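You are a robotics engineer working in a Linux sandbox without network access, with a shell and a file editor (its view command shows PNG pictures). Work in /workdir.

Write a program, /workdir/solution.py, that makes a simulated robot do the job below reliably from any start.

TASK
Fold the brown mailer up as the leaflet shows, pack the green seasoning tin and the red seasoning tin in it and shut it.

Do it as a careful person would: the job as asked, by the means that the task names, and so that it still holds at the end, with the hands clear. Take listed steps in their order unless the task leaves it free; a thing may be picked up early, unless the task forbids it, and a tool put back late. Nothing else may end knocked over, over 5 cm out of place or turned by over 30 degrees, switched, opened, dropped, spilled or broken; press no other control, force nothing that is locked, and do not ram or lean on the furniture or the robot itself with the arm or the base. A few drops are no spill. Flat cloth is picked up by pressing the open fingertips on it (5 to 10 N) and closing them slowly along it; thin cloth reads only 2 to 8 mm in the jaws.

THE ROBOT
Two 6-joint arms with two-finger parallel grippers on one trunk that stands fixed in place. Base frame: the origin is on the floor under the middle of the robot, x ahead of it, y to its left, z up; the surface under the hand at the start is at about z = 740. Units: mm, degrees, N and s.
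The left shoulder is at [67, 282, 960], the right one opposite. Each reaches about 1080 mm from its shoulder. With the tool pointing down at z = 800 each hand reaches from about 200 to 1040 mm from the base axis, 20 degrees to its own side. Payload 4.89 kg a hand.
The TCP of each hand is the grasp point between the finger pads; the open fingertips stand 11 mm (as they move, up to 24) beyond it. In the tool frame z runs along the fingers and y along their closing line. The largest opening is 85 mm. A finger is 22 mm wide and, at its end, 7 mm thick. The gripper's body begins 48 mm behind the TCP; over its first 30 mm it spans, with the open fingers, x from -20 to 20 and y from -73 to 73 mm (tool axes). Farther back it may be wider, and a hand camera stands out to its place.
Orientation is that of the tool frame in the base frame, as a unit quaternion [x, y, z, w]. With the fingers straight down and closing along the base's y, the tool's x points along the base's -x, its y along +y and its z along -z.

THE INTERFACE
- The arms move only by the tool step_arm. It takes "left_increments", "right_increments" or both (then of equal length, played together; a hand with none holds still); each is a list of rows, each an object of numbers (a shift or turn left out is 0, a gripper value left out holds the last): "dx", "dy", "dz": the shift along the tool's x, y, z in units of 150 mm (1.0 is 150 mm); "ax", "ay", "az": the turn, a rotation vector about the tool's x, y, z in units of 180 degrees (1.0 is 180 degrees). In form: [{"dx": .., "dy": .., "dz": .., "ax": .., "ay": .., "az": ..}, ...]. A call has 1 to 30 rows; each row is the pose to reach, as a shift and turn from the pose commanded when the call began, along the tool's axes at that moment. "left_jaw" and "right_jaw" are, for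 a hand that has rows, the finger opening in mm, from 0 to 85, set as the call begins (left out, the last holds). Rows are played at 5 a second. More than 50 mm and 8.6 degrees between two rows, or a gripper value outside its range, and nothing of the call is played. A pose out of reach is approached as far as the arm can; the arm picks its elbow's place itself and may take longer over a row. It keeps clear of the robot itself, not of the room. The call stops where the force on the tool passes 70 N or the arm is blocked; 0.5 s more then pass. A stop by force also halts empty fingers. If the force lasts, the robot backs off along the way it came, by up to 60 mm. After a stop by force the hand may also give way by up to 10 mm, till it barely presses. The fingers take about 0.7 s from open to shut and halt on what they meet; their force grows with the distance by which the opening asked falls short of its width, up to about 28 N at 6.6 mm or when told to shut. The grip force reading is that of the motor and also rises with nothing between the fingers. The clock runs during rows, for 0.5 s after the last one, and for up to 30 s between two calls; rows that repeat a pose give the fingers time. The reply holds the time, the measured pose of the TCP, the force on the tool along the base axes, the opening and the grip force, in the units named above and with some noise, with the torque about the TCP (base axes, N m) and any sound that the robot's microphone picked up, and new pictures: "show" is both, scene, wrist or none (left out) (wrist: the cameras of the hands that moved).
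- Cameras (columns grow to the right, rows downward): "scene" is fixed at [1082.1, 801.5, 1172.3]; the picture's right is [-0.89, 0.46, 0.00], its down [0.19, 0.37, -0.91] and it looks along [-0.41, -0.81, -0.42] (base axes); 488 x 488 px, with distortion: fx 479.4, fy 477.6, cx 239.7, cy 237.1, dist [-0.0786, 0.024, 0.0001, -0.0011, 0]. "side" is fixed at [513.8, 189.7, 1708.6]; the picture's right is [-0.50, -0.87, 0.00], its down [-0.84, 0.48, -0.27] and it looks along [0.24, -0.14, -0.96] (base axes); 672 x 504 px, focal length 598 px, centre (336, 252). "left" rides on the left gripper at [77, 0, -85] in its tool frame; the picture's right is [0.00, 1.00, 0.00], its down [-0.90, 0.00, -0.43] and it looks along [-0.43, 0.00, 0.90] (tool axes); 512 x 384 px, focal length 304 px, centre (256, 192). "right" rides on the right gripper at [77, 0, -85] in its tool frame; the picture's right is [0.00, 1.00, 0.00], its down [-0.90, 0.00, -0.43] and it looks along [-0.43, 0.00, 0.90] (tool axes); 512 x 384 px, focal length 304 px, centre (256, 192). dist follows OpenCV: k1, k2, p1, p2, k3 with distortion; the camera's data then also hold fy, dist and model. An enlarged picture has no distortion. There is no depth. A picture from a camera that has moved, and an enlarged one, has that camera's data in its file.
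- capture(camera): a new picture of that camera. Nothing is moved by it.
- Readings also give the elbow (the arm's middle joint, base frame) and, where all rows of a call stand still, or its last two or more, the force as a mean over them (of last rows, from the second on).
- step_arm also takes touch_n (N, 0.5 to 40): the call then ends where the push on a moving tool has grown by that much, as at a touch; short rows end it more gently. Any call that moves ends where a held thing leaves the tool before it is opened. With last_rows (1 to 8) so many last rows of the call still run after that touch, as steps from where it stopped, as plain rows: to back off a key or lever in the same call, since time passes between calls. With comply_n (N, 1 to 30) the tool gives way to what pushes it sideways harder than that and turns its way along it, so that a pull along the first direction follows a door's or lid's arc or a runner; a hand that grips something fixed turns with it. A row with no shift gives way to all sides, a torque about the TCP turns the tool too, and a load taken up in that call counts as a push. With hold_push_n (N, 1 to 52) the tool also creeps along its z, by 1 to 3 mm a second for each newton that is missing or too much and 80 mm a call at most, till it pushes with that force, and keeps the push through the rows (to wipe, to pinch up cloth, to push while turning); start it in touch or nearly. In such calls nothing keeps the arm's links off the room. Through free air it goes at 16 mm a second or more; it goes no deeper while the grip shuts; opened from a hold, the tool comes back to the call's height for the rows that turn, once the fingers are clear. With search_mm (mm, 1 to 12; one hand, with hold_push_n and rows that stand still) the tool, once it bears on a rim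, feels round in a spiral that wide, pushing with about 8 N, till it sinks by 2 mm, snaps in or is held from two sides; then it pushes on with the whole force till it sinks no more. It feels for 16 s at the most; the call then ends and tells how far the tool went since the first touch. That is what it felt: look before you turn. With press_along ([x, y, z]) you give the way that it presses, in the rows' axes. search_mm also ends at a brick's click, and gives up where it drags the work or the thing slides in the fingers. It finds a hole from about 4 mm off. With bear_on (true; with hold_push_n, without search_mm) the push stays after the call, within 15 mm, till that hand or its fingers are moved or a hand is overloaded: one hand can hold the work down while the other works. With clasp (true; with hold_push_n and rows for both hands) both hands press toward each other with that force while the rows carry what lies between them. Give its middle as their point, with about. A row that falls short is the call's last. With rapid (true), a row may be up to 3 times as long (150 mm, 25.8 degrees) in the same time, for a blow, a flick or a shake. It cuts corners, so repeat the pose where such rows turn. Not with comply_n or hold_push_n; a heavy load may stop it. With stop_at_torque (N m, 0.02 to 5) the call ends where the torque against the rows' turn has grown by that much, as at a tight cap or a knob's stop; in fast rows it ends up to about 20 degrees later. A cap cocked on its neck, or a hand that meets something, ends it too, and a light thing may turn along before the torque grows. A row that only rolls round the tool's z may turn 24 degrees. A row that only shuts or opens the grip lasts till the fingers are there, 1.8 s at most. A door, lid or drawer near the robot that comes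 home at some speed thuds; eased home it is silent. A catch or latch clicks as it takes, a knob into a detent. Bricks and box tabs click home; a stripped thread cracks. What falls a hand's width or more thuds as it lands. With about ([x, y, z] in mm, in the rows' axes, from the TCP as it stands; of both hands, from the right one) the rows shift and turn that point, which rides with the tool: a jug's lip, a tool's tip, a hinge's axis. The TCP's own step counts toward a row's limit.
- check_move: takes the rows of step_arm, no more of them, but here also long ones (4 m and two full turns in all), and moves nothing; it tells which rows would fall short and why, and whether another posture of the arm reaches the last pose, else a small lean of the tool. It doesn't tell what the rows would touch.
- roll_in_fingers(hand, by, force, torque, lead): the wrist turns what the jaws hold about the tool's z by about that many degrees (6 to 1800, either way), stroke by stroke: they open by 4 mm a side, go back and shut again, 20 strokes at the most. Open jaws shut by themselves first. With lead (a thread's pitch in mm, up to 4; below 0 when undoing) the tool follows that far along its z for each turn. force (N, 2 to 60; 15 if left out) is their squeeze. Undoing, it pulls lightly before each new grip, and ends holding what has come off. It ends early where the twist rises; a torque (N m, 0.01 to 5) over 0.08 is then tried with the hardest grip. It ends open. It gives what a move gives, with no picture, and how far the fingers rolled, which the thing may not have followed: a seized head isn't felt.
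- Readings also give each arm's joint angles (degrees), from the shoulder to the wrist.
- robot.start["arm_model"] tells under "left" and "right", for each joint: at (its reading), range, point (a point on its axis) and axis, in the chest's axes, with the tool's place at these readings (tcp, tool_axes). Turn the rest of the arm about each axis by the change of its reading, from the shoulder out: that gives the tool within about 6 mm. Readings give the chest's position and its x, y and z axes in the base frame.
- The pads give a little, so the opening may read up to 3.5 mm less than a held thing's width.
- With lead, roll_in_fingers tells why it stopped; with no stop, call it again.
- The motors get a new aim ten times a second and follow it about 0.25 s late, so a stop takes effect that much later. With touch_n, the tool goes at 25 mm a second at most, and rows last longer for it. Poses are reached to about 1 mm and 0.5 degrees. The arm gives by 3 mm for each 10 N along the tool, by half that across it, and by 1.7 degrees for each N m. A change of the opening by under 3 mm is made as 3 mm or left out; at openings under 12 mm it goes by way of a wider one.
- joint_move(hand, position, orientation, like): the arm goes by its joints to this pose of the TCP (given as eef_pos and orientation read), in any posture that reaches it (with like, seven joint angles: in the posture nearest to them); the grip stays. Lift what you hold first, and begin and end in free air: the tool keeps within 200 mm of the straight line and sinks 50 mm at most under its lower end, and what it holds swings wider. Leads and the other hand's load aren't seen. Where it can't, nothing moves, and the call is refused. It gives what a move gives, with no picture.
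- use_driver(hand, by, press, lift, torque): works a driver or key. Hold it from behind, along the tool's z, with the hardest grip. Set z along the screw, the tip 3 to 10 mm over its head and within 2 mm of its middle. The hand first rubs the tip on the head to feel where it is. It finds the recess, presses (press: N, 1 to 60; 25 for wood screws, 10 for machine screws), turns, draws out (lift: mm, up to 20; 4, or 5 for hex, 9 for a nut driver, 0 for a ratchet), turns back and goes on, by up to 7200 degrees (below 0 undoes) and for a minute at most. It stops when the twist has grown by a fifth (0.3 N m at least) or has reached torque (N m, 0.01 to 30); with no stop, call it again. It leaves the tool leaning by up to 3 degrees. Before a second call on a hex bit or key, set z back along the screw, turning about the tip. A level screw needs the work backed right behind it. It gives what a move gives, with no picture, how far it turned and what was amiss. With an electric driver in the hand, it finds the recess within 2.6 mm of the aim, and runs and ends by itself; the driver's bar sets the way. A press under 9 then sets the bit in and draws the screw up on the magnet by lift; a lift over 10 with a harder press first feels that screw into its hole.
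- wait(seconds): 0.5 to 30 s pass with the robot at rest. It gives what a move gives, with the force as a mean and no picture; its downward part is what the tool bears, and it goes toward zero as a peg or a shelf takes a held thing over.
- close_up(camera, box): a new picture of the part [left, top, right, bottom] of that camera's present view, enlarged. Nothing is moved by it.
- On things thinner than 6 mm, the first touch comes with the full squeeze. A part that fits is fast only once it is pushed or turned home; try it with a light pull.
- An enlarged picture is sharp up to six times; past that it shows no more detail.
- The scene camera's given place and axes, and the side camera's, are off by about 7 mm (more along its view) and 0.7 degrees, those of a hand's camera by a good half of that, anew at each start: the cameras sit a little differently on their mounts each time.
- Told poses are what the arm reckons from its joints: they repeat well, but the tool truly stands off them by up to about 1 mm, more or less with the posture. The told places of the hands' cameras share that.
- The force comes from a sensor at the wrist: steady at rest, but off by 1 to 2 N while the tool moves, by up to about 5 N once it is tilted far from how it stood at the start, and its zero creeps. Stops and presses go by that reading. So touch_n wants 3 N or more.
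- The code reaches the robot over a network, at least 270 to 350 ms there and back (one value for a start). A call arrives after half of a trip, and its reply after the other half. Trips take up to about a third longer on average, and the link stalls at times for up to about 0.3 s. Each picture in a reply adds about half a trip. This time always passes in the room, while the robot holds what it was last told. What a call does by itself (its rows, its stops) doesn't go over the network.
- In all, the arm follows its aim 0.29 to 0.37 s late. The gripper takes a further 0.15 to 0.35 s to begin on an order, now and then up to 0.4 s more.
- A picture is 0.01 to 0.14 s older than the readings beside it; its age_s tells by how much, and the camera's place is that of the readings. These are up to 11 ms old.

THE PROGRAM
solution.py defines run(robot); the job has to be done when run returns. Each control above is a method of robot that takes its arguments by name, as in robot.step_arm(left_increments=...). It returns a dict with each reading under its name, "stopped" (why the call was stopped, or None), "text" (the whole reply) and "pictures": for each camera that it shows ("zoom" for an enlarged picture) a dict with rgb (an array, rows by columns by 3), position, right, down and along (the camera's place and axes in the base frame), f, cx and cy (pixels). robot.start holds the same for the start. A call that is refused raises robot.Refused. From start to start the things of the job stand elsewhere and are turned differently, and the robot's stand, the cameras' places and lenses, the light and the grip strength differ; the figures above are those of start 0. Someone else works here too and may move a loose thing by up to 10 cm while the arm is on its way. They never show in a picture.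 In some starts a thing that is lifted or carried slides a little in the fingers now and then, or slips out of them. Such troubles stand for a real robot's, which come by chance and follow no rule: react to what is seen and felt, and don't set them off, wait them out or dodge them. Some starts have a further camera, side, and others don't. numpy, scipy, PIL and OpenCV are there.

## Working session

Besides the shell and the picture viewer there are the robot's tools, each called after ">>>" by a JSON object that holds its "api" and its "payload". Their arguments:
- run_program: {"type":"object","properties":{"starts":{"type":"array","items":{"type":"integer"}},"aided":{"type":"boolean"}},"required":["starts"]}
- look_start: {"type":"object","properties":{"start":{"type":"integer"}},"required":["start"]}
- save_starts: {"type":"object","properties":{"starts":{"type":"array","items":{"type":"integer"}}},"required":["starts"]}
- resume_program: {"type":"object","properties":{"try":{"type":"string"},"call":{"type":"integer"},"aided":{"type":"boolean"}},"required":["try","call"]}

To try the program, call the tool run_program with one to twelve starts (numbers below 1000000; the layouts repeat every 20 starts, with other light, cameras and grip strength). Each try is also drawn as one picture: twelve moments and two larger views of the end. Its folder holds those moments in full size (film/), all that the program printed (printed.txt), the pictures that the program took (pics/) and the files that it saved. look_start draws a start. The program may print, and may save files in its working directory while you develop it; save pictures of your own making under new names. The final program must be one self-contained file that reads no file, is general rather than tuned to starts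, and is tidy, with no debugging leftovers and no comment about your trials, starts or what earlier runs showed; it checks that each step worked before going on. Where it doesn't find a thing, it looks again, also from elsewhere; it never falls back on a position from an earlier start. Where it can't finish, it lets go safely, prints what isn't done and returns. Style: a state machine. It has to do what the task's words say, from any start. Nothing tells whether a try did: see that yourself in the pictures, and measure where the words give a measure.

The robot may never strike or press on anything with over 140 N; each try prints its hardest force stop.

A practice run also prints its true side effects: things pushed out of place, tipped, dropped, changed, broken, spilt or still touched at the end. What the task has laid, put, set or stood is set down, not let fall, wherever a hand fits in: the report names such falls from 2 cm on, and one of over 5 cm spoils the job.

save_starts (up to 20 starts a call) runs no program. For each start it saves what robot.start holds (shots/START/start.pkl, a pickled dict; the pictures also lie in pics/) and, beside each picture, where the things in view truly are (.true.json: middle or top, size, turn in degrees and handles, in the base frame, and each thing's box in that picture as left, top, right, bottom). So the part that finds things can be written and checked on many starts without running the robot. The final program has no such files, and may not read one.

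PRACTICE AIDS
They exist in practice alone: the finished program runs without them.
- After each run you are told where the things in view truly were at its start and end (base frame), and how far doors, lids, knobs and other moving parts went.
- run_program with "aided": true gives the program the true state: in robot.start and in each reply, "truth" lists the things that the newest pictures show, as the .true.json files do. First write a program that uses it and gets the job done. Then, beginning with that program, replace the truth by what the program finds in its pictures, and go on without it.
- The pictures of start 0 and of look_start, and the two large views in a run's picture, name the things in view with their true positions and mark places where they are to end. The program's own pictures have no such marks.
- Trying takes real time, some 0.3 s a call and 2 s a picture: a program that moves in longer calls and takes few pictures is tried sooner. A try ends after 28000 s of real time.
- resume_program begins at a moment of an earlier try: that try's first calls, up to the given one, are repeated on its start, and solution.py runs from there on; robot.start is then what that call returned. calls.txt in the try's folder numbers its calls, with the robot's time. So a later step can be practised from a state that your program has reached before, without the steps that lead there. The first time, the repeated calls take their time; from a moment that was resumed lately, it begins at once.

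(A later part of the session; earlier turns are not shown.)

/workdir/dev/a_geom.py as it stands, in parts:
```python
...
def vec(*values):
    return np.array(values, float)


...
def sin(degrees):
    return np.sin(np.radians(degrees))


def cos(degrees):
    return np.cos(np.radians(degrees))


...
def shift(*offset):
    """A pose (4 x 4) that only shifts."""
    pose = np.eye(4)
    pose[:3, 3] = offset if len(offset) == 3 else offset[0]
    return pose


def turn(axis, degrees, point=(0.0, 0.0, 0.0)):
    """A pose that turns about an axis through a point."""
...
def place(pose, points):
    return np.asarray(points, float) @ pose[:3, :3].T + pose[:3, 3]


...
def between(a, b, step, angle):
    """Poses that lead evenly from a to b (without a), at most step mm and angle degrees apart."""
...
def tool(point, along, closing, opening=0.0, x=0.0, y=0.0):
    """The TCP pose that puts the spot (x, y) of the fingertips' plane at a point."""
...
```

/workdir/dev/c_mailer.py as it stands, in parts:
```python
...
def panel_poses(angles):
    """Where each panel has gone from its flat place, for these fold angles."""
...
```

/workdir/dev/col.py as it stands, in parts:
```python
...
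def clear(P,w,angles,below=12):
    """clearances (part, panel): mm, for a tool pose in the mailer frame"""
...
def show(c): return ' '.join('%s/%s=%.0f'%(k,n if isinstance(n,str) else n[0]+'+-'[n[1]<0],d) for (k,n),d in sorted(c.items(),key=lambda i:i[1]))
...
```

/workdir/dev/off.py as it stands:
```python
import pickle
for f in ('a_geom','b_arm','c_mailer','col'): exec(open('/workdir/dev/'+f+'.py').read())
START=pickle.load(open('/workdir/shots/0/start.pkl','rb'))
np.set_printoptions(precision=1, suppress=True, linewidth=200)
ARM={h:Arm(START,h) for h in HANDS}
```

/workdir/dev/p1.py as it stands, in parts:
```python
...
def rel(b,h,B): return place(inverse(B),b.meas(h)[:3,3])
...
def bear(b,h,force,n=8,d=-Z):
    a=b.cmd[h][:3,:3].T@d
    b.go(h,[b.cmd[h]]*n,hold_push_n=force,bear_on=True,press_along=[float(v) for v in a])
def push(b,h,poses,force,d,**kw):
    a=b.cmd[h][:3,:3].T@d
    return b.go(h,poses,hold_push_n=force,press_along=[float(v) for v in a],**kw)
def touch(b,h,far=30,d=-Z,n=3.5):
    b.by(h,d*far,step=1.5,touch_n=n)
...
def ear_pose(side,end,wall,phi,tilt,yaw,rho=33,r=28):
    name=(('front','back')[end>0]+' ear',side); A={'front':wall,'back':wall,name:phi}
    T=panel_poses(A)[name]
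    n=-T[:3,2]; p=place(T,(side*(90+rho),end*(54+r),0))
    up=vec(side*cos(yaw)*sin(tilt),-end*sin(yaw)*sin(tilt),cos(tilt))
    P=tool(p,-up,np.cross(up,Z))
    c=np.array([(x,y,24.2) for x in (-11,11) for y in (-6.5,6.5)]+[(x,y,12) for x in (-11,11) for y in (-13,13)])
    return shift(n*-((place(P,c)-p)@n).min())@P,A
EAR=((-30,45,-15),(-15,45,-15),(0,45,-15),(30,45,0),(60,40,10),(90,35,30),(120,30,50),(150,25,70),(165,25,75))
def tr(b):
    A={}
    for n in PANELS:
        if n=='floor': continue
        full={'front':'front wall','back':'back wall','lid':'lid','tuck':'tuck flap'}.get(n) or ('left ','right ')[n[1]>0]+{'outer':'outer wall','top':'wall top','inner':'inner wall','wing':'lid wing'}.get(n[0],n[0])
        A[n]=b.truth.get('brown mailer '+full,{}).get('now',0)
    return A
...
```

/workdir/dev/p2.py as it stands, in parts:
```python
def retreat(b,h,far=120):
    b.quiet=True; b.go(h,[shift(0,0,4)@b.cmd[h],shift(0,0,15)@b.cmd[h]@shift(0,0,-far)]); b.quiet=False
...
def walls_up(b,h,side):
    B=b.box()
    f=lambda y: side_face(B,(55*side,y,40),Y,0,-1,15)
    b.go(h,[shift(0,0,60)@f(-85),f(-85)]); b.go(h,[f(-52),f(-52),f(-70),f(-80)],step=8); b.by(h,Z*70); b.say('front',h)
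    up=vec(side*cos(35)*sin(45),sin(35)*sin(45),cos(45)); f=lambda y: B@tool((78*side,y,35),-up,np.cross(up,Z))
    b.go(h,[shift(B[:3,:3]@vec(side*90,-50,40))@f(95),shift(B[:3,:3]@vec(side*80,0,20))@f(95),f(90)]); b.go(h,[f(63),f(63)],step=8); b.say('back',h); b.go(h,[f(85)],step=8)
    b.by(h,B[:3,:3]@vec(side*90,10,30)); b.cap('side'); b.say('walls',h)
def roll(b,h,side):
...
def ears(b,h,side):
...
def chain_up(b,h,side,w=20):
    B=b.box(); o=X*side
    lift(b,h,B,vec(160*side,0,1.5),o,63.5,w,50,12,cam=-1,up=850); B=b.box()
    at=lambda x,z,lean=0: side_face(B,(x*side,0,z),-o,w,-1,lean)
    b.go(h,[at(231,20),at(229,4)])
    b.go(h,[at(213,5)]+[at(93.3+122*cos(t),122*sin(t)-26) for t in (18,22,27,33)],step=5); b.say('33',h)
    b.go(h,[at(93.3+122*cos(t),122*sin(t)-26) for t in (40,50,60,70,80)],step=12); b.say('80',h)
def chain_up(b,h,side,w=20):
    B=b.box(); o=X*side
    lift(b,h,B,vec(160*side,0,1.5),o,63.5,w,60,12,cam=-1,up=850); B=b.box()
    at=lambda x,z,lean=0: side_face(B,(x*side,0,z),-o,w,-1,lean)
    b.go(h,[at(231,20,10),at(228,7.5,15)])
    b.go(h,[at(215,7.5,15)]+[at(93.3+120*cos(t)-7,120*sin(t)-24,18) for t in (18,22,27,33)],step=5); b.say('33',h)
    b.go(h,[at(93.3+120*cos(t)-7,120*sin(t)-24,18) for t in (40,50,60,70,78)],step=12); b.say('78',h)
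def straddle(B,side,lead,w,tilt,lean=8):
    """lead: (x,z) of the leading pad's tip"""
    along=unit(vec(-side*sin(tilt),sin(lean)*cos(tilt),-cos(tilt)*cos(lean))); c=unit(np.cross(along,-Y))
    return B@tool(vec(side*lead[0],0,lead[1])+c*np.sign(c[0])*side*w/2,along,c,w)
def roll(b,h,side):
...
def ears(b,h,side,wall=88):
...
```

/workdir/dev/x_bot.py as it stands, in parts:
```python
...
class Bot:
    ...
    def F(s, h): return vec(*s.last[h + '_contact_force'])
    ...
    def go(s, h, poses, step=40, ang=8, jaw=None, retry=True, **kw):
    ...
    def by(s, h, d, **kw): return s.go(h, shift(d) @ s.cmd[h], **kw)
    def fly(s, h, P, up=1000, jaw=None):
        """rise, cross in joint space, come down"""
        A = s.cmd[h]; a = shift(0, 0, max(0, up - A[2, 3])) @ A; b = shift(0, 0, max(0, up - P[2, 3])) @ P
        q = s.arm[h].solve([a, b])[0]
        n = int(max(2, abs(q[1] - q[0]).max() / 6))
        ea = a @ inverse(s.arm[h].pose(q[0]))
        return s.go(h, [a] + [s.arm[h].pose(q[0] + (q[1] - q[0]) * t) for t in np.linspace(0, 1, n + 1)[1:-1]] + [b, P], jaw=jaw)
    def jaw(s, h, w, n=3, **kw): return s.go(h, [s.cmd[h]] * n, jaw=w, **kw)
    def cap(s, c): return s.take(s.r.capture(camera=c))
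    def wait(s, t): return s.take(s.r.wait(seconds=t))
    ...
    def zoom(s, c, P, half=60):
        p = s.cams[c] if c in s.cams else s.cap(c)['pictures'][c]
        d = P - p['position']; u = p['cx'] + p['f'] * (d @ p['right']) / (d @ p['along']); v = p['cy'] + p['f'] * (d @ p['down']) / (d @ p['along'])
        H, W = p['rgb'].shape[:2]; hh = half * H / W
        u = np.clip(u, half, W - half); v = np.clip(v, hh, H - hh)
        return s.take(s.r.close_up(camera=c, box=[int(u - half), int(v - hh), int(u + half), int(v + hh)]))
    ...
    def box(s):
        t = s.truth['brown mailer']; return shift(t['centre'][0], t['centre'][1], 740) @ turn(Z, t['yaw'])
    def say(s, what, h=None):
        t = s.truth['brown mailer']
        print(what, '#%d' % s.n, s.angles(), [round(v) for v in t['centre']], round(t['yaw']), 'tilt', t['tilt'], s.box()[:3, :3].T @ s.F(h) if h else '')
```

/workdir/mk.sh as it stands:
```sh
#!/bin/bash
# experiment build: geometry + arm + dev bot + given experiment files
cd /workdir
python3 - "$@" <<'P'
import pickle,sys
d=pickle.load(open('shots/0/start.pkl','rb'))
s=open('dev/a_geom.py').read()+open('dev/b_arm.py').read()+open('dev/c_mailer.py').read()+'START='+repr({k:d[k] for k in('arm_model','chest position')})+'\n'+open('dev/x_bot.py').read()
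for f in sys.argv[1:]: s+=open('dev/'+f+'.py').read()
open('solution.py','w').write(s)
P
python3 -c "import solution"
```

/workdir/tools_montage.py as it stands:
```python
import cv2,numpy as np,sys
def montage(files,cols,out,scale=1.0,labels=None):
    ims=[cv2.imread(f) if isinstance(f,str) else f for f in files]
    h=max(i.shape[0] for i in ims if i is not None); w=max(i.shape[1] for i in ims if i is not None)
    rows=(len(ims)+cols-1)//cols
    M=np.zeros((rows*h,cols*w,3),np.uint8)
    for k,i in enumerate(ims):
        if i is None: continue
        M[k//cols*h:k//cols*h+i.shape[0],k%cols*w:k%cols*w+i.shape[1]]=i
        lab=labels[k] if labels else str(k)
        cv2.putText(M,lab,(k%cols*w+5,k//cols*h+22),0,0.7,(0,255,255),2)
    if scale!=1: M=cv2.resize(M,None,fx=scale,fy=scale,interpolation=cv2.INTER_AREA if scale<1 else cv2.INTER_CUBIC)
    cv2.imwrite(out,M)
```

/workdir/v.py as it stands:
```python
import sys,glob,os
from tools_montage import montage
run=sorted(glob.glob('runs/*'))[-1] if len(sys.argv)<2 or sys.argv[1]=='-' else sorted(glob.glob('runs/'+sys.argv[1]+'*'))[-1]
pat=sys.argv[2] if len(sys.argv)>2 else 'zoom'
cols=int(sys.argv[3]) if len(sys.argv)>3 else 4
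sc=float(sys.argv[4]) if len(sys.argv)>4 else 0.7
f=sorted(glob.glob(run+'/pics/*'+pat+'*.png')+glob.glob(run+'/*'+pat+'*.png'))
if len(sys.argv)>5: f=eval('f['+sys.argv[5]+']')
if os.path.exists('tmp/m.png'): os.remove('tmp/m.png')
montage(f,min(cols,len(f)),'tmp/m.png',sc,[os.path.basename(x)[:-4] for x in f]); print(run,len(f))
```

View /workdir/runs/040_start11/film.png

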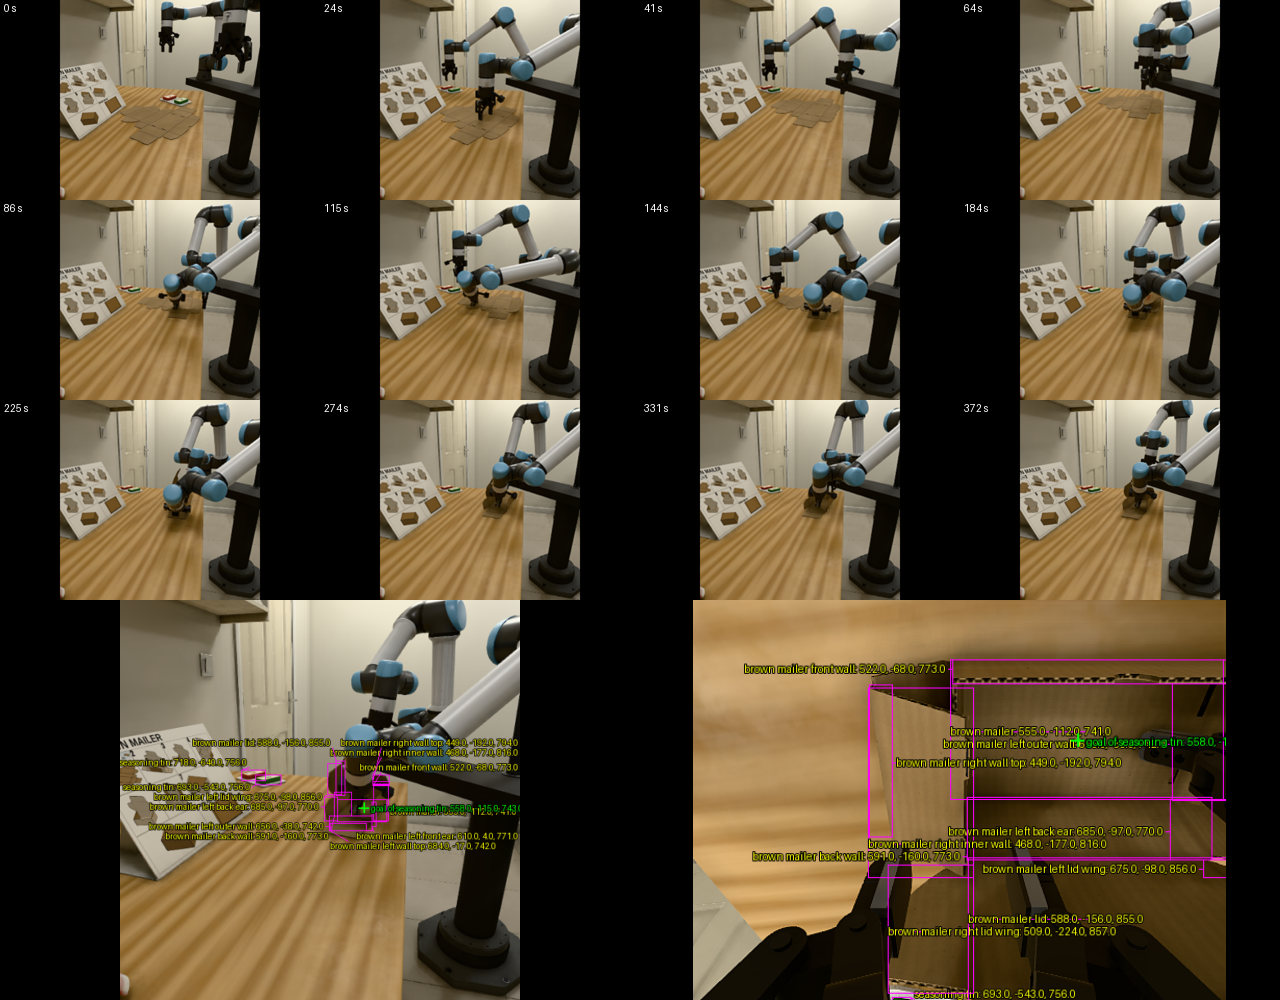

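```bash
cd /workdir && sed -n 68,80p runs/040_start11/calls.txt | tr '\n' ';'; cat > tmp/t.py <<'E'
exec(open('/workdir/dev/off.py').read()); exec(open('/workdir/dev/p1.py').read())
A={'front':88,'back':92,'tuck':20,'lid':2,('back ear',1):-23,('back ear',-1):-23}
s=-1; tilt=38
along=vec(-s*sin(tilt),0,-cos(tilt)); closing=np.cross(along,Y*-1)
P=tool((-45,0,3),along,closing,0,y=-6.5*np.sign(closing[2]))
print(P)
for z in (0,15,60,120): print(z,show(clear(shift(0,0,z)@P,0,A,20)))
P0=tool((152*s,0,3),(-s*sin(55),0,-cos(55)),Y*s,70,x=-11); P1=shift(0,0,15)@P0@shift(0,0,-100); print(P0)
for Q in [P0,P1,shift(0,0,60)@P1]+between(shift(0,0,140-P1[2,3])@P1,shift(0,0,140-P[2,3])@P,30,15): print(Q[:3,3],show(clear(Q,0,A,20)))
E
python3 tmp/t.py
```

```text
68 229.0 s capture;69 230.6 s step_arm;70 232.2 s step_arm;71 233.4 s step_arm;72 239.6 s step_arm;73 244.6 s step_arm;74 247.2 s step_arm;75 250.6 s step_arm;76 255.1 s step_arm;77 260.7 s step_arm;78 273.5 s wait;79 276.3 s step_arm;80 278.9 s step_arm;[[  0.   -0.8   0.6 -54.8]
 [ -1.    0.    0.    0. ]
 [ -0.   -0.6  -0.8  26.1]
 [  0.    0.    0.    1. ]]
0 box/wing-=-1 finger/floor=0 box/lid=2 finger/table=3 body/wing-=4 cam/front ear-=13 body/lid=14 box/back ear-=19
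15 box/wing-=-1 box/lid=2 body/wing-=3 body/lid=13 finger/floor=15 finger/table=18
60 box/wing-=-1 box/lid=1 body/wing-=3 box/tuck=7 body/lid=11 body/tuck=13 palm/tuck=14
120 palm/tuck=-1 link/tuck=7 box/tuck=16
[[   0.6   -0.     0.8 -159.1]
 [   0.    -1.     0.     0. ]
 [   0.8    0.    -0.6   21.4]
 [   0.     0.     0.     1. ]]
[-159.1    0.    21.4] finger/table=-1 finger/outer-=-1 finger/top-=2 finger/inner-=6 link/inner-=13 link/table=16
[-241.1    0.    93.8] 
[-241.1    0.   153.8] 
[-214.4    0.   140. ] 
[-187.8    0.   140. ] 
[-161.2    0.   140. ] 
[-134.6    0.   140. ] 
[-108.    0.  140.] 
[-81.4   0.  140. ] link/tuck=-0 palm/tuck=9 link/lid=19
[-54.8   0.  140. ] palm/tuck=-0 link/tuck=7 box/tuck=12 body/tuck=16
```

```bash
cd /workdir && cat >> dev/p2.py <<'E'
def hold_in(b,h,B,point,tilt,force=35,far=150):
    s=1 if h==R else -1
    along=vec(-s*sin(tilt),0,-cos(tilt)); closing=np.cross(along,-Y)
    P=B@tool(point,along,closing,0,y=-6.5*np.sign(closing[2])); Q=shift(0,0,10)@P
    b.fly(h,Q@shift(0,0,-far),up=850,jaw=0); b.go(h,Q); touch(b,h,16); bear(b,h,force)
E
cat > dev/e33.py <<'E'
def run(robot):
    b=Bot(robot); b.cap('side'); B=b.box()
    retreat(b,L,100); hold_in(b,L,B,(-45,-12,3),38); b.say('hold')
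    b.go(R,B@shift(70,-100,100)@ear_pose(1,1,83,*EAR[0])[0])
    ears(b,R,1); walls_up(b,R,1); chain_up(b,R,1); roll(b,R,1)
E
./mk.sh p1 p2 e33
```

```text
(no output)
```

>>> {"api": "resume_program", "payload": {"try": "040_start11", "call": 69, "aided": true}}

```text
start 11: the program ran to its end; ended at 371 s after 48 calls; force stops 0; side effects: tin board was pushed out of place; gift box is still touched; picture: runs/041_start11/film.png
truly, at the start (base frame, mm): brown mailer middle [760.0, 51.0, 741.0], turned -156.0 degrees; seasoning tin middle [537.0, -138.0, 756.0], turned -166.0 degrees; brown mailer inside top [762.0, 47.0, 743.0], turned -156.0 degrees; seasoning tin middle [562.0, -235.0, 756.0], turned -166.0 degrees; brown mailer front wall middle [726.0, 129.0, 741.0], turned to 0.0 degrees (shut 90.0, open 0.0); prep board middle [550.0, -187.0, 743.0], turned -166.0 degrees; brown mailer left front ear middle [831.0, 173.0, 741.0], turned to -0.0 degrees (shut 90.0, open 0.0); brown mailer right front ear middle [622.0, 83.0, 741.0], turned to -0.0 degrees (shut 90.0, open 0.0); brown mailer left outer wall middle [875.0, 101.0, 741.0], turned to -0.0 degrees (shut 90.0, open 0.0); brown mailer right lid wing middle [731.0, -147.0, 741.0], turned to 0.0 degrees (shut 90.0, open 0.0); brown mailer right outer wall middle [645.0, 1.0, 741.0], turned to -0.0 degrees (shut 90.0, open 0.0); brown mailer left wall top middle [907.0, 115.0, 741.0], turned to 0.0 degrees (shut 90.0, open 0.0); brown mailer right wall top middle [613.0, -13.0, 741.0], turned to 0.0 degrees (shut 90.0, open 0.0); brown mailer right back ear middle [689.0, -72.0, 741.0], turned to 0.0 degrees (shut 90.0, open 0.0); brown mailer left inner wall middle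 [938.0, 128.0, 741.0], turned to 0.0 degrees (shut 90.0, open 0.0); brown mailer right inner wall middle [582.0, -27.0, 741.0], turned to 0.0 degrees (shut 90.0, open 0.0)
truly, at the end (base frame, mm): brown mailer middle [557.0, -110.0, 741.0], turned -135.0 degrees; seasoning tin middle [693.0, -543.0, 756.0], turned -165.0 degrees; brown mailer inside top [560.0, -113.0, 743.0], turned -135.0 degrees; seasoning tin middle [718.0, -640.0, 756.0], turned -165.0 degrees; brown mailer front wall middle [518.0, -70.0, 773.0], turned to 87.9 degrees (shut 90.0, open 0.0); brown mailer left outer wall middle [646.0, -22.0, 742.0], turned to 0.1 degrees (shut 90.0, open 0.0); brown mailer left front ear middle [595.0, 13.0, 771.0], turned to -12.3 degrees (shut 90.0, open 0.0); brown mailer right lid wing middle [529.0, -231.0, 856.0], turned to 3.3 degrees (shut 90.0, open 0.0); brown mailer back wall middle [598.0, -151.0, 773.0], turned to 83.4 degrees (shut 90.0, open 0.0); brown mailer right wall top middle [493.0, -173.0, 806.0], turned to 69.3 degrees (shut 90.0, open 0.0); brown mailer left back ear middle [684.0, -79.0, 770.0], turned to -23.3 degrees (shut 90.0, open 0.0); brown mailer left wall top middle [671.0, 3.0, 742.0], turned to 1.0 degrees (shut 90.0, open 0.0); brown mailer right inner wall middle [496.0, -170.0, 776.0], turned to 109.4 degrees (shut 90.0, open 0.0); brown mailer right outer wall middle [491.0, -175.0, 773.0], turned to 89.9 degrees (shut 90.0, open 0.0); brown mailer lid middle [605.0, -158.0, 856.0], turned to -1.2 degrees (shut 90.0, open 0.0); brown mailer tuck flap middle [606.0, -159.0, 935.0], turned to 19.9 degrees (shut 90.0, open 0.0)
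truly, parts that move: brown mailer front wall turns from 90 (shut) to 0 (open) degrees: 0 at the start, 0 to 147.6 on the way, 87.9 at the end; brown mailer left front ear turns from 90 (shut) to 0 (open) degrees: -0 at the start, -26.9 to 0.1 on the way, -12.3 at the end; brown mailer right front ear turns from 90 (shut) to 0 (open) degrees: -0 at the start, -26.9 to 152.4 on the way, 89.5 at the end; brown mailer left outer wall turns from 90 (shut) to 0 (open) degrees: -0 at the start, -0.1 to 1 on the way, 0.1 at the end; brown mailer right lid wing turns from 90 (shut) to 0 (open) degrees: 0 at the start, 0 to 3.3 on the way, 3.3 at the end; brown mailer right outer wall turns from 90 (shut) to 0 (open) degrees: -0 at the start, -0 to 90.4 on the way, 89.9 at the end; brown mailer left wall top turns from 90 (shut) to 0 (open) degrees: 0 at the start, 0 to 1.2 on the way, 1 at the end; brown mailer right wall top turns from 90 (shut) to 0 (open) degrees: 0 at the start, 0 to 84.1 on the way, 69.3 at the end
he arm can: row 13 (row 13: the arm would meet the robot's body; short by 15.0 mm and 7.0 degrees)"]
ear #11 bawa=78 frwa=88 Lbaea=-23 Lfrea=-12 Rbaea=152 Rfrea=-12 [551, -114, 741] -135 tilt 0 [ 0.8 -1.2  0.1]
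ear #15 bawa=78 frwa=77 Lbaea=-23 Lfrea=-12 Rbaea=90 Rfrea=152 [551, -114, 741] -135 tilt 0 [0.5 1.8 0.1]
ears #17 bawa=78 frwa=77 Lbaea=-23 Lfrea=-12 Rbaea=90 Rfrea=91 [551, -114, 741] -135 tilt 0 [-0.4  0.9  0.1]
front #20 bawa=78 frwa=88 Lbaea=-23 Lfrea=-12 Rbaea=90 Rfrea=91 [551, -114, 741] -135 tilt 0 [ 0.1 -0.6 -0.6]
back #22 bawa=92 frwa=88 Lbaea=-23 Lfrea=-12 Rbaea=90 Rfrea=91 [551, -114, 741] -135 tilt 0 [-1.6  4.4  1.5]
walls #25 bawa=92 frwa=88 Lbaea=-23 Lfrea=-12 Rbaea=90 [551, -114, 741] -135 tilt 0 [-0.7  1.6  0.3]
off #31 bawa=92 frwa=88 Lbaea=-23 Lfrea=-12 Rinwa=4 Rwato=10 [552, -114, 741] -135 tilt 0 
33 #33 bawa=92 frwa=88 Lbaea=-23 Lfrea=-12 Rbaea=90 Rinwa=15 Rouwa=10 Rwato=26 [558, -109, 741] -135 tilt 0 [ 1.3 -0.  -0.3]
78 #34 bawa=81 frwa=88 Lbaea=-23 Lfrea=-12 Rbaea=90 Rfrea=91 Rinwa=18 Rliwi=3 Rouwa=57 Rwato=33 [558, -109, 741] -135 tilt 0 [1.8 0.1 1.6]
twist #35 bawa=81 frwa=88 Lbaea=-23 Lfrea=-12 Rbaea=90 Rfrea=91 Rinwa=11 Rliwi=3 Rouwa=77 Rwato=22 [558, -109, 741] -135 tilt 0 [ 1.6  0.7 -0.3]
open #37 bawa=81 frwa=88 Lbaea=-23 Lfrea=-12 Rbaea=90 Rfrea=91 Rinwa=17 Rliwi=3 Rouwa=90 Rwato=36 [558, -109, 741] -135 tilt 0 [2.8 1.2 0.9]
43 80 #38 bawa=81 frwa=88 Lbaea=-23 Lfrea=-12 Rbaea=90 Rfrea=91 Rinwa=18 Rliwi=3 Rouwa=90 Rwato=59 [558, -109, 741] -135 tilt 0 [ 2.9 -0.1  1.4]
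40 68 #39 bawa=82 frwa=88 Lbaea=-23 Lfrea=-12 Rbaea=90 Rfrea=91 Rinwa=21 Rliwi=3 Rouwa=90 Rwato=69 [557, -109, 741] -135 tilt 0 [1.  0.8 1.4]
46 52 #40 bawa=82 frwa=88 Lbaea=-23 Lfrea=-12 Rbaea=90 Rfrea=91 Rinwa=34 Rliwi=3 Rouwa=90 Rwato=75 [557, -109, 741] -135 tilt 0 [ 3.  -1.6  3.5]
!! 41 right ['stopped in row 3 (right hand): the held thing left the tool; the commanded pose is now the measured one']
58 38 #42 bawa=83 frwa=88 Lbaea=-23 Lfrea=-12 Rbaea=90 Rfrea=91 Rinwa=56 Rliwi=3 Rouwa=90 Rwato=79 [557, -109, 741] -135 tilt 0 [0.9 1.2 1.5]
72 30 #43 bawa=83 frwa=88 Lbaea=-23 Lfrea=-12 Rbaea=90 Rfrea=91 Rinwa=73 Rliwi=3 Rouwa=90 Rwato=84 [557, -109, 741] -135 tilt 0 [ 0.4 -1.1  2.3]
shut #44 bawa=84 frwa=88 Lbaea=-23 Lfrea=-12 Rbaea=89 Rfrea=89 Rinwa=91 Rliwi=3 Rouwa=89 Rwato=79 [557, -110, 741] -135 tilt 0 [-4.9 -0.8  3.9]
16.1 25.0
free #47 bawa=83 frwa=88 Lbaea=-23 Lfrea=-12 Rfrea=90 Rinwa=109 Rliwi=3 Rouwa=90 Rwato=69 [557, -110, 741] -135 tilt 0
```

```bash
cd /workdir && head -4 runs/041_start11/printed.txt | cut -c1-300; grep -i -n "click\|sound\|heard" runs/041_start11/printed.txt runs/041_start11/calls.txt | head; tail -8 runs/041_start11/calls.txt | tr '\n' ';'; ls runs/041_start11/pics | tail -3; python3 v.py 041_start11 'pics/*zoom.png' 1 1.0 -1:
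```

```text
hold #7 bawa=92 frwa=88 Lbaea=-23 Lfrea=-12 Rfrea=-12 tufl=20 [550, -114, 741] -135 tilt 0 
?? room right 0.0 [-19.8  -6.8 160.  167.9  48.4 -66.2]
!! 8 right ["right hand out of reach, approached as far as the arm can: row 13 (row 13: the arm would meet the robot's body; short by 15.0 mm and 7.0 degrees)"]
ear #11 bawa=78 frwa=88 Lbaea=-23 Lfrea=-12 Rbaea=152 Rfrea=-12 [551, -114, 741] -135 tilt 0 [ 0.8 -1.2  0.1]
110 359.6 s step_arm;111 360.8 s step_arm;112 362.4 s step_arm;113 364.9 s step_arm;114 367.9 s step_arm;115 369.5 s step_arm;116 369.9 s capture;117 370.5 s close_up;150_side.png
151_zoom.json
151_zoom.pngTraceback (most recent call last):
  File "/workdir/v.py", line 10, in <module>
    montage(f,min(cols,len(f)),'tmp/m.png',sc,[os.path.basename(x)[:-4] for x in f]); print(run,len(f))
    ~~~~~~~^^^^^^^^^^^^^^^^^^^^^^^^^^^^^^^^^^^^^^^^^^^^^^^^^^^^^^^^^^^^^^^^^^^^^^^^^
  File "/workdir/tools_montage.py", line 4, in montage
    h=max(i.shape[0] for i in ims if i is not None); w=max(i.shape[1] for i in ims if i is not None)
ValueError: max() iterable argument is empty
```

View /workdir/tmp/m.png

```text
The path /workdir/tmp/m.png does not exist. Please provide a valid path.
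```

View /workdir/runs/041_start11/pics/151_zoom.png

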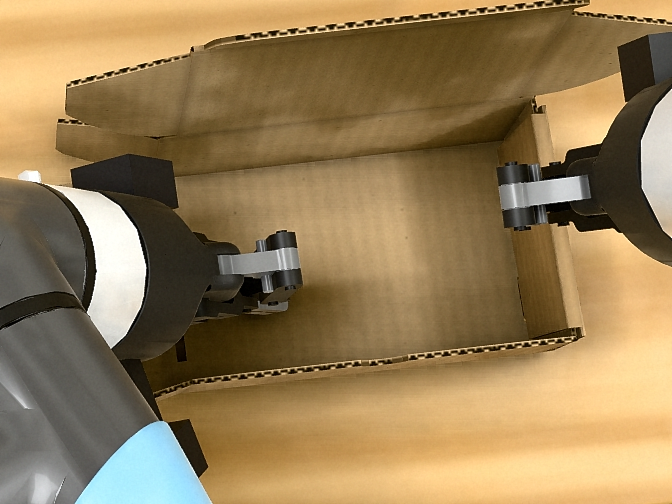

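```bash
cd /workdir && cat v.py
```

```text
import sys,glob,os
from tools_montage import montage
run=sorted(glob.glob('runs/*'))[-1] if len(sys.argv)<2 or sys.argv[1]=='-' else sorted(glob.glob('runs/'+sys.argv[1]+'*'))[-1]
pat=sys.argv[2] if len(sys.argv)>2 else 'zoom'
cols=int(sys.argv[3]) if len(sys.argv)>3 else 4
sc=float(sys.argv[4]) if len(sys.argv)>4 else 0.7
f=sorted(glob.glob(run+'/pics/*'+pat+'*.png')+glob.glob(run+'/*'+pat+'*.png'))
if len(sys.argv)>5: f=eval('f['+sys.argv[5]+']')
if os.path.exists('tmp/m.png'): os.remove('tmp/m.png')
montage(f,min(cols,len(f)),'tmp/m.png',sc,[os.path.basename(x)[:-4] for x in f]); print(run,len(f))
```

```bash
cd /workdir
cat > dev/e34.py <<'E'
def run(robot):
    b=Bot(robot); b.cap('side'); B=b.box(); h=R; S=lambda *a: straddle(B,1,*a)
    r=b.go(h,[S((90,28),0,0)]*3,step=6,jaw=0); b.say('shut',h); print(b.last[h+'_grip_width'])
    for k in range(4):
        r=b.wait(0.5); b.say('w',h); print(b.last[h+'_grip_width'],[k for k in r if k not in robot.start],[l for l in r['text'].split('\n') if not l.startswith(('left_','right_','chest','clock'))])
    b.by(h,-Z*8,step=1); b.say('down',h); b.wait(8); b.say('down',h)
    b.jaw(h,40); b.by(h,Z*60); b.say('free')
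    b.go(h,[S((86,76),0,0)],jaw=0); b.jaw(h,0); touch(b,h,14); b.say('touch',h); push(b,h,[b.cmd[h]]*15,30,-Z); b.say('press',h); b.wait(10); b.say('press',h)
    b.by(h,Z*60); b.cap('side'); b.say('free')
E
./mk.sh p1 p2 e34
```

```text
(no output)
```

>>> {"api": "resume_program", "payload": {"try": "041_start11", "call": 112, "aided": true}}

```text
start 11: the program ran to its end; ended at 408 s after 17 calls; force stops 0; side effects: tin board was pushed out of place; gift box is still touched; picture: runs/042_start11/film.png
truly, at the start (base frame, mm): brown mailer middle [760.0, 51.0, 741.0], turned -156.0 degrees; seasoning tin middle [537.0, -138.0, 756.0], turned -166.0 degrees; brown mailer inside top [762.0, 47.0, 743.0], turned -156.0 degrees; seasoning tin middle [562.0, -235.0, 756.0], turned -166.0 degrees; brown mailer front wall middle [726.0, 129.0, 741.0], turned to 0.0 degrees (shut 90.0, open 0.0); prep board middle [550.0, -187.0, 743.0], turned -166.0 degrees; brown mailer left front ear middle [831.0, 173.0, 741.0], turned to -0.0 degrees (shut 90.0, open 0.0); brown mailer right front ear middle [622.0, 83.0, 741.0], turned to -0.0 degrees (shut 90.0, open 0.0); brown mailer left outer wall middle [875.0, 101.0, 741.0], turned to -0.0 degrees (shut 90.0, open 0.0); brown mailer right lid wing middle [731.0, -147.0, 741.0], turned to 0.0 degrees (shut 90.0, open 0.0); brown mailer right outer wall middle [645.0, 1.0, 741.0], turned to -0.0 degrees (shut 90.0, open 0.0); brown mailer left wall top middle [907.0, 115.0, 741.0], turned to 0.0 degrees (shut 90.0, open 0.0); brown mailer right wall top middle [613.0, -13.0, 741.0], turned to 0.0 degrees (shut 90.0, open 0.0); brown mailer right back ear middle [689.0, -72.0,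 741.0], turned to 0.0 degrees (shut 90.0, open 0.0); brown mailer left inner wall middle [938.0, 128.0, 741.0], turned to 0.0 degrees (shut 90.0, open 0.0); brown mailer right inner wall middle [582.0, -27.0, 741.0], turned to 0.0 degrees (shut 90.0, open 0.0)
truly, at the end (base frame, mm): brown mailer middle [555.0, -112.0, 741.0], turned -135.0 degrees; seasoning tin middle [693.0, -543.0, 756.0], turned -165.0 degrees; brown mailer inside top [558.0, -114.0, 743.0], turned -135.0 degrees; seasoning tin middle [718.0, -640.0, 756.0], turned -165.0 degrees; brown mailer front wall middle [517.0, -72.0, 773.0], turned to 87.9 degrees (shut 90.0, open 0.0); brown mailer right inner wall middle [483.0, -183.0, 807.0], turned to 64.5 degrees (shut 90.0, open 0.0); brown mailer right lid wing middle [527.0, -233.0, 856.0], turned to 3.3 degrees (shut 90.0, open 0.0); brown mailer left outer wall middle [644.0, -24.0, 742.0], turned to 0.1 degrees (shut 90.0, open 0.0); brown mailer left front ear middle [594.0, 11.0, 771.0], turned to -12.3 degrees (shut 90.0, open 0.0); brown mailer back wall middle [596.0, -153.0, 773.0], turned to 83.5 degrees (shut 90.0, open 0.0); brown mailer right wall top middle [461.0, -204.0, 794.0], turned to 45.9 degrees (shut 90.0, open 0.0); brown mailer left back ear middle [682.0, -81.0, 770.0], turned to -23.3 degrees (shut 90.0, open 0.0); brown mailer right front ear middle [469.0, -153.0, 772.0], turned to 89.4 degrees (shut 90.0, open 0.0); brown mailer right back ear middle [514.0, -200.0, 774.0], turned to 87.2 degrees (shut 90.0, open 0.0); brown mailer lid middle [603.0, -160.0, 856.0], turned to -1.1 degrees (shut 90.0, open 0.0); brown mailer left wall top middle [669.0, 1.0, 742.0], turned to 0.9 degrees (shut 90.0, open 0.0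)
truly, parts that move: brown mailer front wall turns from 90 (shut) to 0 (open) degrees: 0 at the start, 0 to 88.1 on the way, 87.9 at the end; brown mailer left front ear turns from 90 (shut) to 0 (open) degrees: -0 at the start, -12.4 to -0 on the way, -12.3 at the end; brown mailer right front ear turns from 90 (shut) to 0 (open) degrees: -0 at the start, -12.4 to 152.4 on the way, 89.4 at the end; brown mailer left outer wall turns from 90 (shut) to 0 (open) degrees: -0 at the start, -0.1 to 0.1 on the way, 0.1 at the end; brown mailer right lid wing turns from 90 (shut) to 0 (open) degrees: 0 at the start, 0 to 3.3 on the way, 3.3 at the end; brown mailer right outer wall turns from 90 (shut) to 0 (open) degrees: -0 at the start, -0 to 90.4 on the way, 51.6 at the end; brown mailer left wall top turns from 90 (shut) to 0 (open) degrees: 0 at the start, 0 to 1.2 on the way, 0.9 at the end; brown mailer right wall top turns from 90 (shut) to 0 (open) degrees: 0 at the start, 0 to 84.1 on the way, 45.9 at the end
shut #2 bawa=84 frwa=88 Lbaea=-23 Lfrea=-12 Rbaea=89 Rfrea=89 Rinwa=88 Rliwi=3 Rouwa=89 Rwato=80 [557, -109, 741] -135 tilt 0 [-6.3 -1.1  5.6]
16.8
w #3 bawa=84 frwa=88 Lbaea=-23 Lfrea=-12 Rbaea=89 Rfrea=89 Rinwa=89 Rliwi=3 Rouwa=89 Rwato=80 [557, -109, 741] -135 tilt 0 [-5.9 -0.9  6.1]
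16.8 ['left_mean force', 'right_mean force'] []
w #4 bawa=84 frwa=88 Lbaea=-23 Lfrea=-12 Rbaea=89 Rfrea=89 Rinwa=90 Rliwi=3 Rouwa=89 Rwato=79 [557, -110, 741] -135 tilt 0 [-5.3 -1.1  5.6]
16.3 ['left_mean force', 'right_mean force'] []
w #5 bawa=84 frwa=88 Lbaea=-23 Lfrea=-12 Rbaea=89 Rfrea=89 Rinwa=91 Rliwi=3 Rouwa=89 Rwato=79 [557, -110, 741] -135 tilt 0 [-5.  -1.2  6.1]
16.3 ['left_mean force', 'right_mean force'] []
w #6 bawa=84 frwa=88 Lbaea=-23 Lfrea=-12 Rbaea=89 Rfrea=89 Rinwa=92 Rliwi=3 Rouwa=89 Rwato=78 [557, -110, 741] -135 tilt 0 [-4.7 -0.9  6. ]
16.1 ['left_mean force', 'right_mean force'] []
down #7 bawa=84 frwa=88 Lbaea=-23 Lfrea=-12 Rbaea=89 Rfrea=89 Rinwa=93 Rliwi=3 Rouwa=89 Rwato=77 [557, -110, 741] -135 tilt 0 [-0.  -3.4 27. ]
down #8 bawa=84 frwa=88 Lbaea=-23 Lfrea=-12 Rbaea=89 Rfrea=90 Rinwa=97 Rliwi=3 Rouwa=90 Rwato=74 [557, -110, 741] -135 tilt 0 [ 0.7 -2.5 27. ]
free #10 bawa=84 frwa=88 Lbaea=-23 Lfrea=-12 Rbaea=90 Rfrea=90 Rinwa=109 Rliwi=3 Rouwa=90 Rwato=69 [557, -110, 741] -135 tilt 0 
touch #13 bawa=84 frwa=88 Lbaea=-23 Lfrea=-12 Rbaea=90 Rfrea=90 Rinwa=109 Rliwi=3 Rouwa=90 Rwato=69 [557, -110, 741] -135 tilt 0 [-0.  -0.3  1.1]
press #14 bawa=84 frwa=88 Lbaea=-23 Lfrea=-12 Rbaea=90 Rfrea=90 Rinwa=109 Rliwi=3 Rouwa=90 Rwato=70 [557, -110, 741] -135 tilt 0 [-8.9 -2.3 29.8]
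press #15 bawa=84 frwa=88 Lbaea=-23 Lfrea=-12 Rbaea=90 Rfrea=90 Rinwa=109 Rliwi=3 Rouwa=90 Rwato=70 [556, -111, 741] -135 tilt 0 [-7.8 -2.3 29.4]
free #17 bawa=84 frwa=88 Lbaea=-23 Lfrea=-12 Rbaea=87 Rfrea=89 Rinwa=64 Rliwi=3 Rouwa=52 [555, -112, 741] -135 tilt 0
```

```bash
cd /workdir
cat >> dev/p2.py <<'E'
def tab(b,side):
    A=tr(b); p=place(panel_poses(A)['inner',side],(side*227.2,0,1.5))
    return '%.1f %.1f %.1f tab x %.1f z %.1f'%(A['outer',side],A['top',side],A['inner',side],abs(p[0]),p[2])
E
cat > dev/e35.py <<'E'
def run(robot):
    b=Bot(robot); b.cap('side'); B=b.box(); h=R; S=lambda *a: straddle(B,1,*a)
    print(tab(b,1))
    b.go(h,[S((72,70),40,-5),S((72,27),40,-5)],step=10)
    for x in np.arange(81,91,1.2):
        b.go(h,[S((x,27),40,-5)]*2); print('%.1f'%x,tab(b,1),B[:3,:3].T@b.F(h))
    b.go(h,[S((72,27),40,-5)],step=2); print(tab(b,1)); b.by(h,Z*70); b.cap('side'); print(tab(b,1)); b.say('free')
    b.zoom('side',place(B,(85,0,10)),56)
E
./mk.sh p1 p2 e35; sed -n 121,124p runs/042_start11/calls.txt | tr '\n' ';'
```

```text
121 384.5 s step_arm;122 386.0 s step_arm;123 387.8 s step_arm;124 389.4 s step_arm;
```

>>> {"api": "resume_program", "payload": {"try": "042_start11", "call": 122, "aided": true}}

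```text
start 11: the program ran to its end; ended at 407 s after 15 calls; force stops 0; side effects: tin board was pushed out of place; gift box is still touched; picture: runs/043_start11/film.png
truly, at the start (base frame, mm): brown mailer middle [760.0, 51.0, 741.0], turned -156.0 degrees; seasoning tin middle [537.0, -138.0, 756.0], turned -166.0 degrees; brown mailer inside top [762.0, 47.0, 743.0], turned -156.0 degrees; seasoning tin middle [562.0, -235.0, 756.0], turned -166.0 degrees; brown mailer front wall middle [726.0, 129.0, 741.0], turned to 0.0 degrees (shut 90.0, open 0.0); prep board middle [550.0, -187.0, 743.0], turned -166.0 degrees; brown mailer left front ear middle [831.0, 173.0, 741.0], turned to -0.0 degrees (shut 90.0, open 0.0); brown mailer right front ear middle [622.0, 83.0, 741.0], turned to -0.0 degrees (shut 90.0, open 0.0); brown mailer left outer wall middle [875.0, 101.0, 741.0], turned to -0.0 degrees (shut 90.0, open 0.0); brown mailer right lid wing middle [731.0, -147.0, 741.0], turned to 0.0 degrees (shut 90.0, open 0.0); brown mailer right outer wall middle [645.0, 1.0, 741.0], turned to -0.0 degrees (shut 90.0, open 0.0); brown mailer left wall top middle [907.0, 115.0, 741.0], turned to 0.0 degrees (shut 90.0, open 0.0); brown mailer right wall top middle [613.0, -13.0, 741.0], turned to 0.0 degrees (shut 90.0, open 0.0); brown mailer right back ear middle [689.0, -72.0, 741.0], turned to 0.0 degrees (shut 90.0, open 0.0); brown mailer left inner wall middle [938.0, 128.0, 741.0], turned to 0.0 degrees (shut 90.0, open 0.0); brown mailer right inner wall middle [582.0, -27.0, 741.0], turned to 0.0 degrees (shut 90.0, open 0.0)
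truly, at the end (base frame, mm): brown mailer middle [556.0, -111.0, 741.0], turned -135.0 degrees; seasoning tin middle [693.0, -543.0, 756.0], turned -165.0 degrees; brown mailer inside top [559.0, -114.0, 743.0], turned -135.0 degrees; seasoning tin middle [718.0, -640.0, 756.0], turned -165.0 degrees; brown mailer right wall top middle [492.0, -174.0, 806.0], turned to 70.4 degrees (shut 90.0, open 0.0); brown mailer front wall middle [518.0, -72.0, 773.0], turned to 87.9 degrees (shut 90.0, open 0.0); brown mailer right lid wing middle [529.0, -232.0, 856.0], turned to 3.3 degrees (shut 90.0, open 0.0); brown mailer left outer wall middle [645.0, -23.0, 742.0], turned to 0.1 degrees (shut 90.0, open 0.0); brown mailer left front ear middle [594.0, 12.0, 771.0], turned to -12.3 degrees (shut 90.0, open 0.0); brown mailer right inner wall middle [495.0, -172.0, 776.0], turned to 108.6 degrees (shut 90.0, open 0.0); brown mailer back wall middle [597.0, -152.0, 773.0], turned to 83.5 degrees (shut 90.0, open 0.0); brown mailer right outer wall middle [490.0, -177.0, 773.0], turned to 89.8 degrees (shut 90.0, open 0.0); brown mailer right front ear middle [470.0, -152.0, 772.0], turned to 89.5 degrees (shut 90.0, open 0.0); brown mailer right back ear middle [516.0, -198.0, 774.0], turned to 89.5 degrees (shut 90.0, open 0.0); brown mailer left back ear middle [683.0, -80.0, 770.0], turned to -23.3 degrees (shut 90.0, open 0.0); brown mailer left wall top middle [670.0, 2.0, 742.0], turned to 0.9 degrees (shut 90.0, open 0.0)
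truly, parts that move: brown mailer front wall turns from 90 (shut) to 0 (open) degrees: 0 at the start, 0 to 88 on the way, 87.9 at the end; brown mailer left front ear turns from 90 (shut) to 0 (open) degrees: -0 at the start, -12.3 to -0 on the way, -12.3 at the end; brown mailer right front ear turns from 90 (shut) to 0 (open) degrees: -0 at the start, -0 to 90.7 on the way, 89.5 at the end; brown mailer left outer wall turns from 90 (shut) to 0 (open) degrees: -0 at the start, -0 to 0.1 on the way, 0.1 at the end; brown mailer right lid wing turns from 90 (shut) to 0 (open) degrees: 0 at the start, 0 to 3.3 on the way, 3.3 at the end; brown mailer right outer wall turns from 90 (shut) to 0 (open) degrees: -0 at the start, -0 to 90.1 on the way, 89.8 at the end; brown mailer left wall top turns from 90 (shut) to 0 (open) degrees: 0 at the start, 0 to 1 on the way, 0.9 at the end; brown mailer right wall top turns from 90 (shut) to 0 (open) degrees: 0 at the start, 0 to 84.1 on the way, 70.4 at the end
89.9 69.3 109.4 tab x 85.4 z 3.0
81.0 89.9 69.3 109.4 tab x 85.4 z 3.0 [-1.1 -0.5  0.2]
82.2 89.9 69.3 109.3 tab x 85.3 z 3.0 [-0.8 -0.7  0.4]
83.4 89.9 69.3 109.3 tab x 85.3 z 3.0 [-0.4 -0.4  0.3]
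84.6 89.8 69.0 107.9 tab x 83.4 z 3.1 [-1.7 -0.7 -1.1]
85.8 89.8 69.4 108.7 tab x 84.7 z 3.0 [-2.6 -1.9 -0.4]
87.0 89.9 69.2 109.6 tab x 85.5 z 3.0 [-4.9 -1.  -1.3]
88.2 89.9 70.1 109.9 tab x 86.8 z 2.9 [-6.1 -1.  -2.1]
89.4 89.9 70.1 109.9 tab x 86.8 z 2.9 [-6.4 -1.3 -2.2]
90.6 89.9 70.4 109.7 tab x 86.9 z 2.8 [-7.4 -1.2 -1.9]
89.8 70.4 108.6 tab x 85.7 z 2.9
89.8 70.4 108.6 tab x 85.7 z 2.9
free #14 bawa=84 frwa=88 Lbaea=-23 Lfrea=-12 Rbaea=90 Rfrea=90 Rinwa=109 Rliwi=3 Rouwa=90 Rwato=70 [556, -111, 741] -135 tilt 0
```

```bash
cd /workdir && cat > dev/e36.py <<'E'
def run(robot):
    b=Bot(robot); b.cap('side'); B=b.box(); h=R; S=lambda *a: straddle(B,1,*a)
    P=B@tool((88,-8,76),vec(0,sin(6),-cos(6)),Y,0)@turn(Z,0)
    P=S((83,78),0,0,6)
    b.go(h,[P],jaw=0); b.jaw(h,0); touch(b,h,14); print(tab(b,1),rel(b,h,B))
    for k in range(8):
        b.go(h,[shift(0,0,-3.5)@b.cmd[h]]*3,step=2); print(tab(b,1),B[:3,:3].T@b.F(h),rel(b,h,B))
        if b.F(h)[2]>58: break
    b.wait(5); print(tab(b,1))
    b.by(h,Z*25,step=2); print(tab(b,1)); b.by(h,Z*50); b.cap('side'); print(tab(b,1)); b.say('free')
E
./mk.sh p1 p2 e36; tail -4 runs/043_start11/calls.txt | tr '\n' ';'; python3 v.py 043 zoom 1 1.0 -1:
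```

```text
134 404.7 s step_arm;135 406.1 s step_arm;136 406.5 s capture;137 407.0 s close_up;runs/043_start11 1
```

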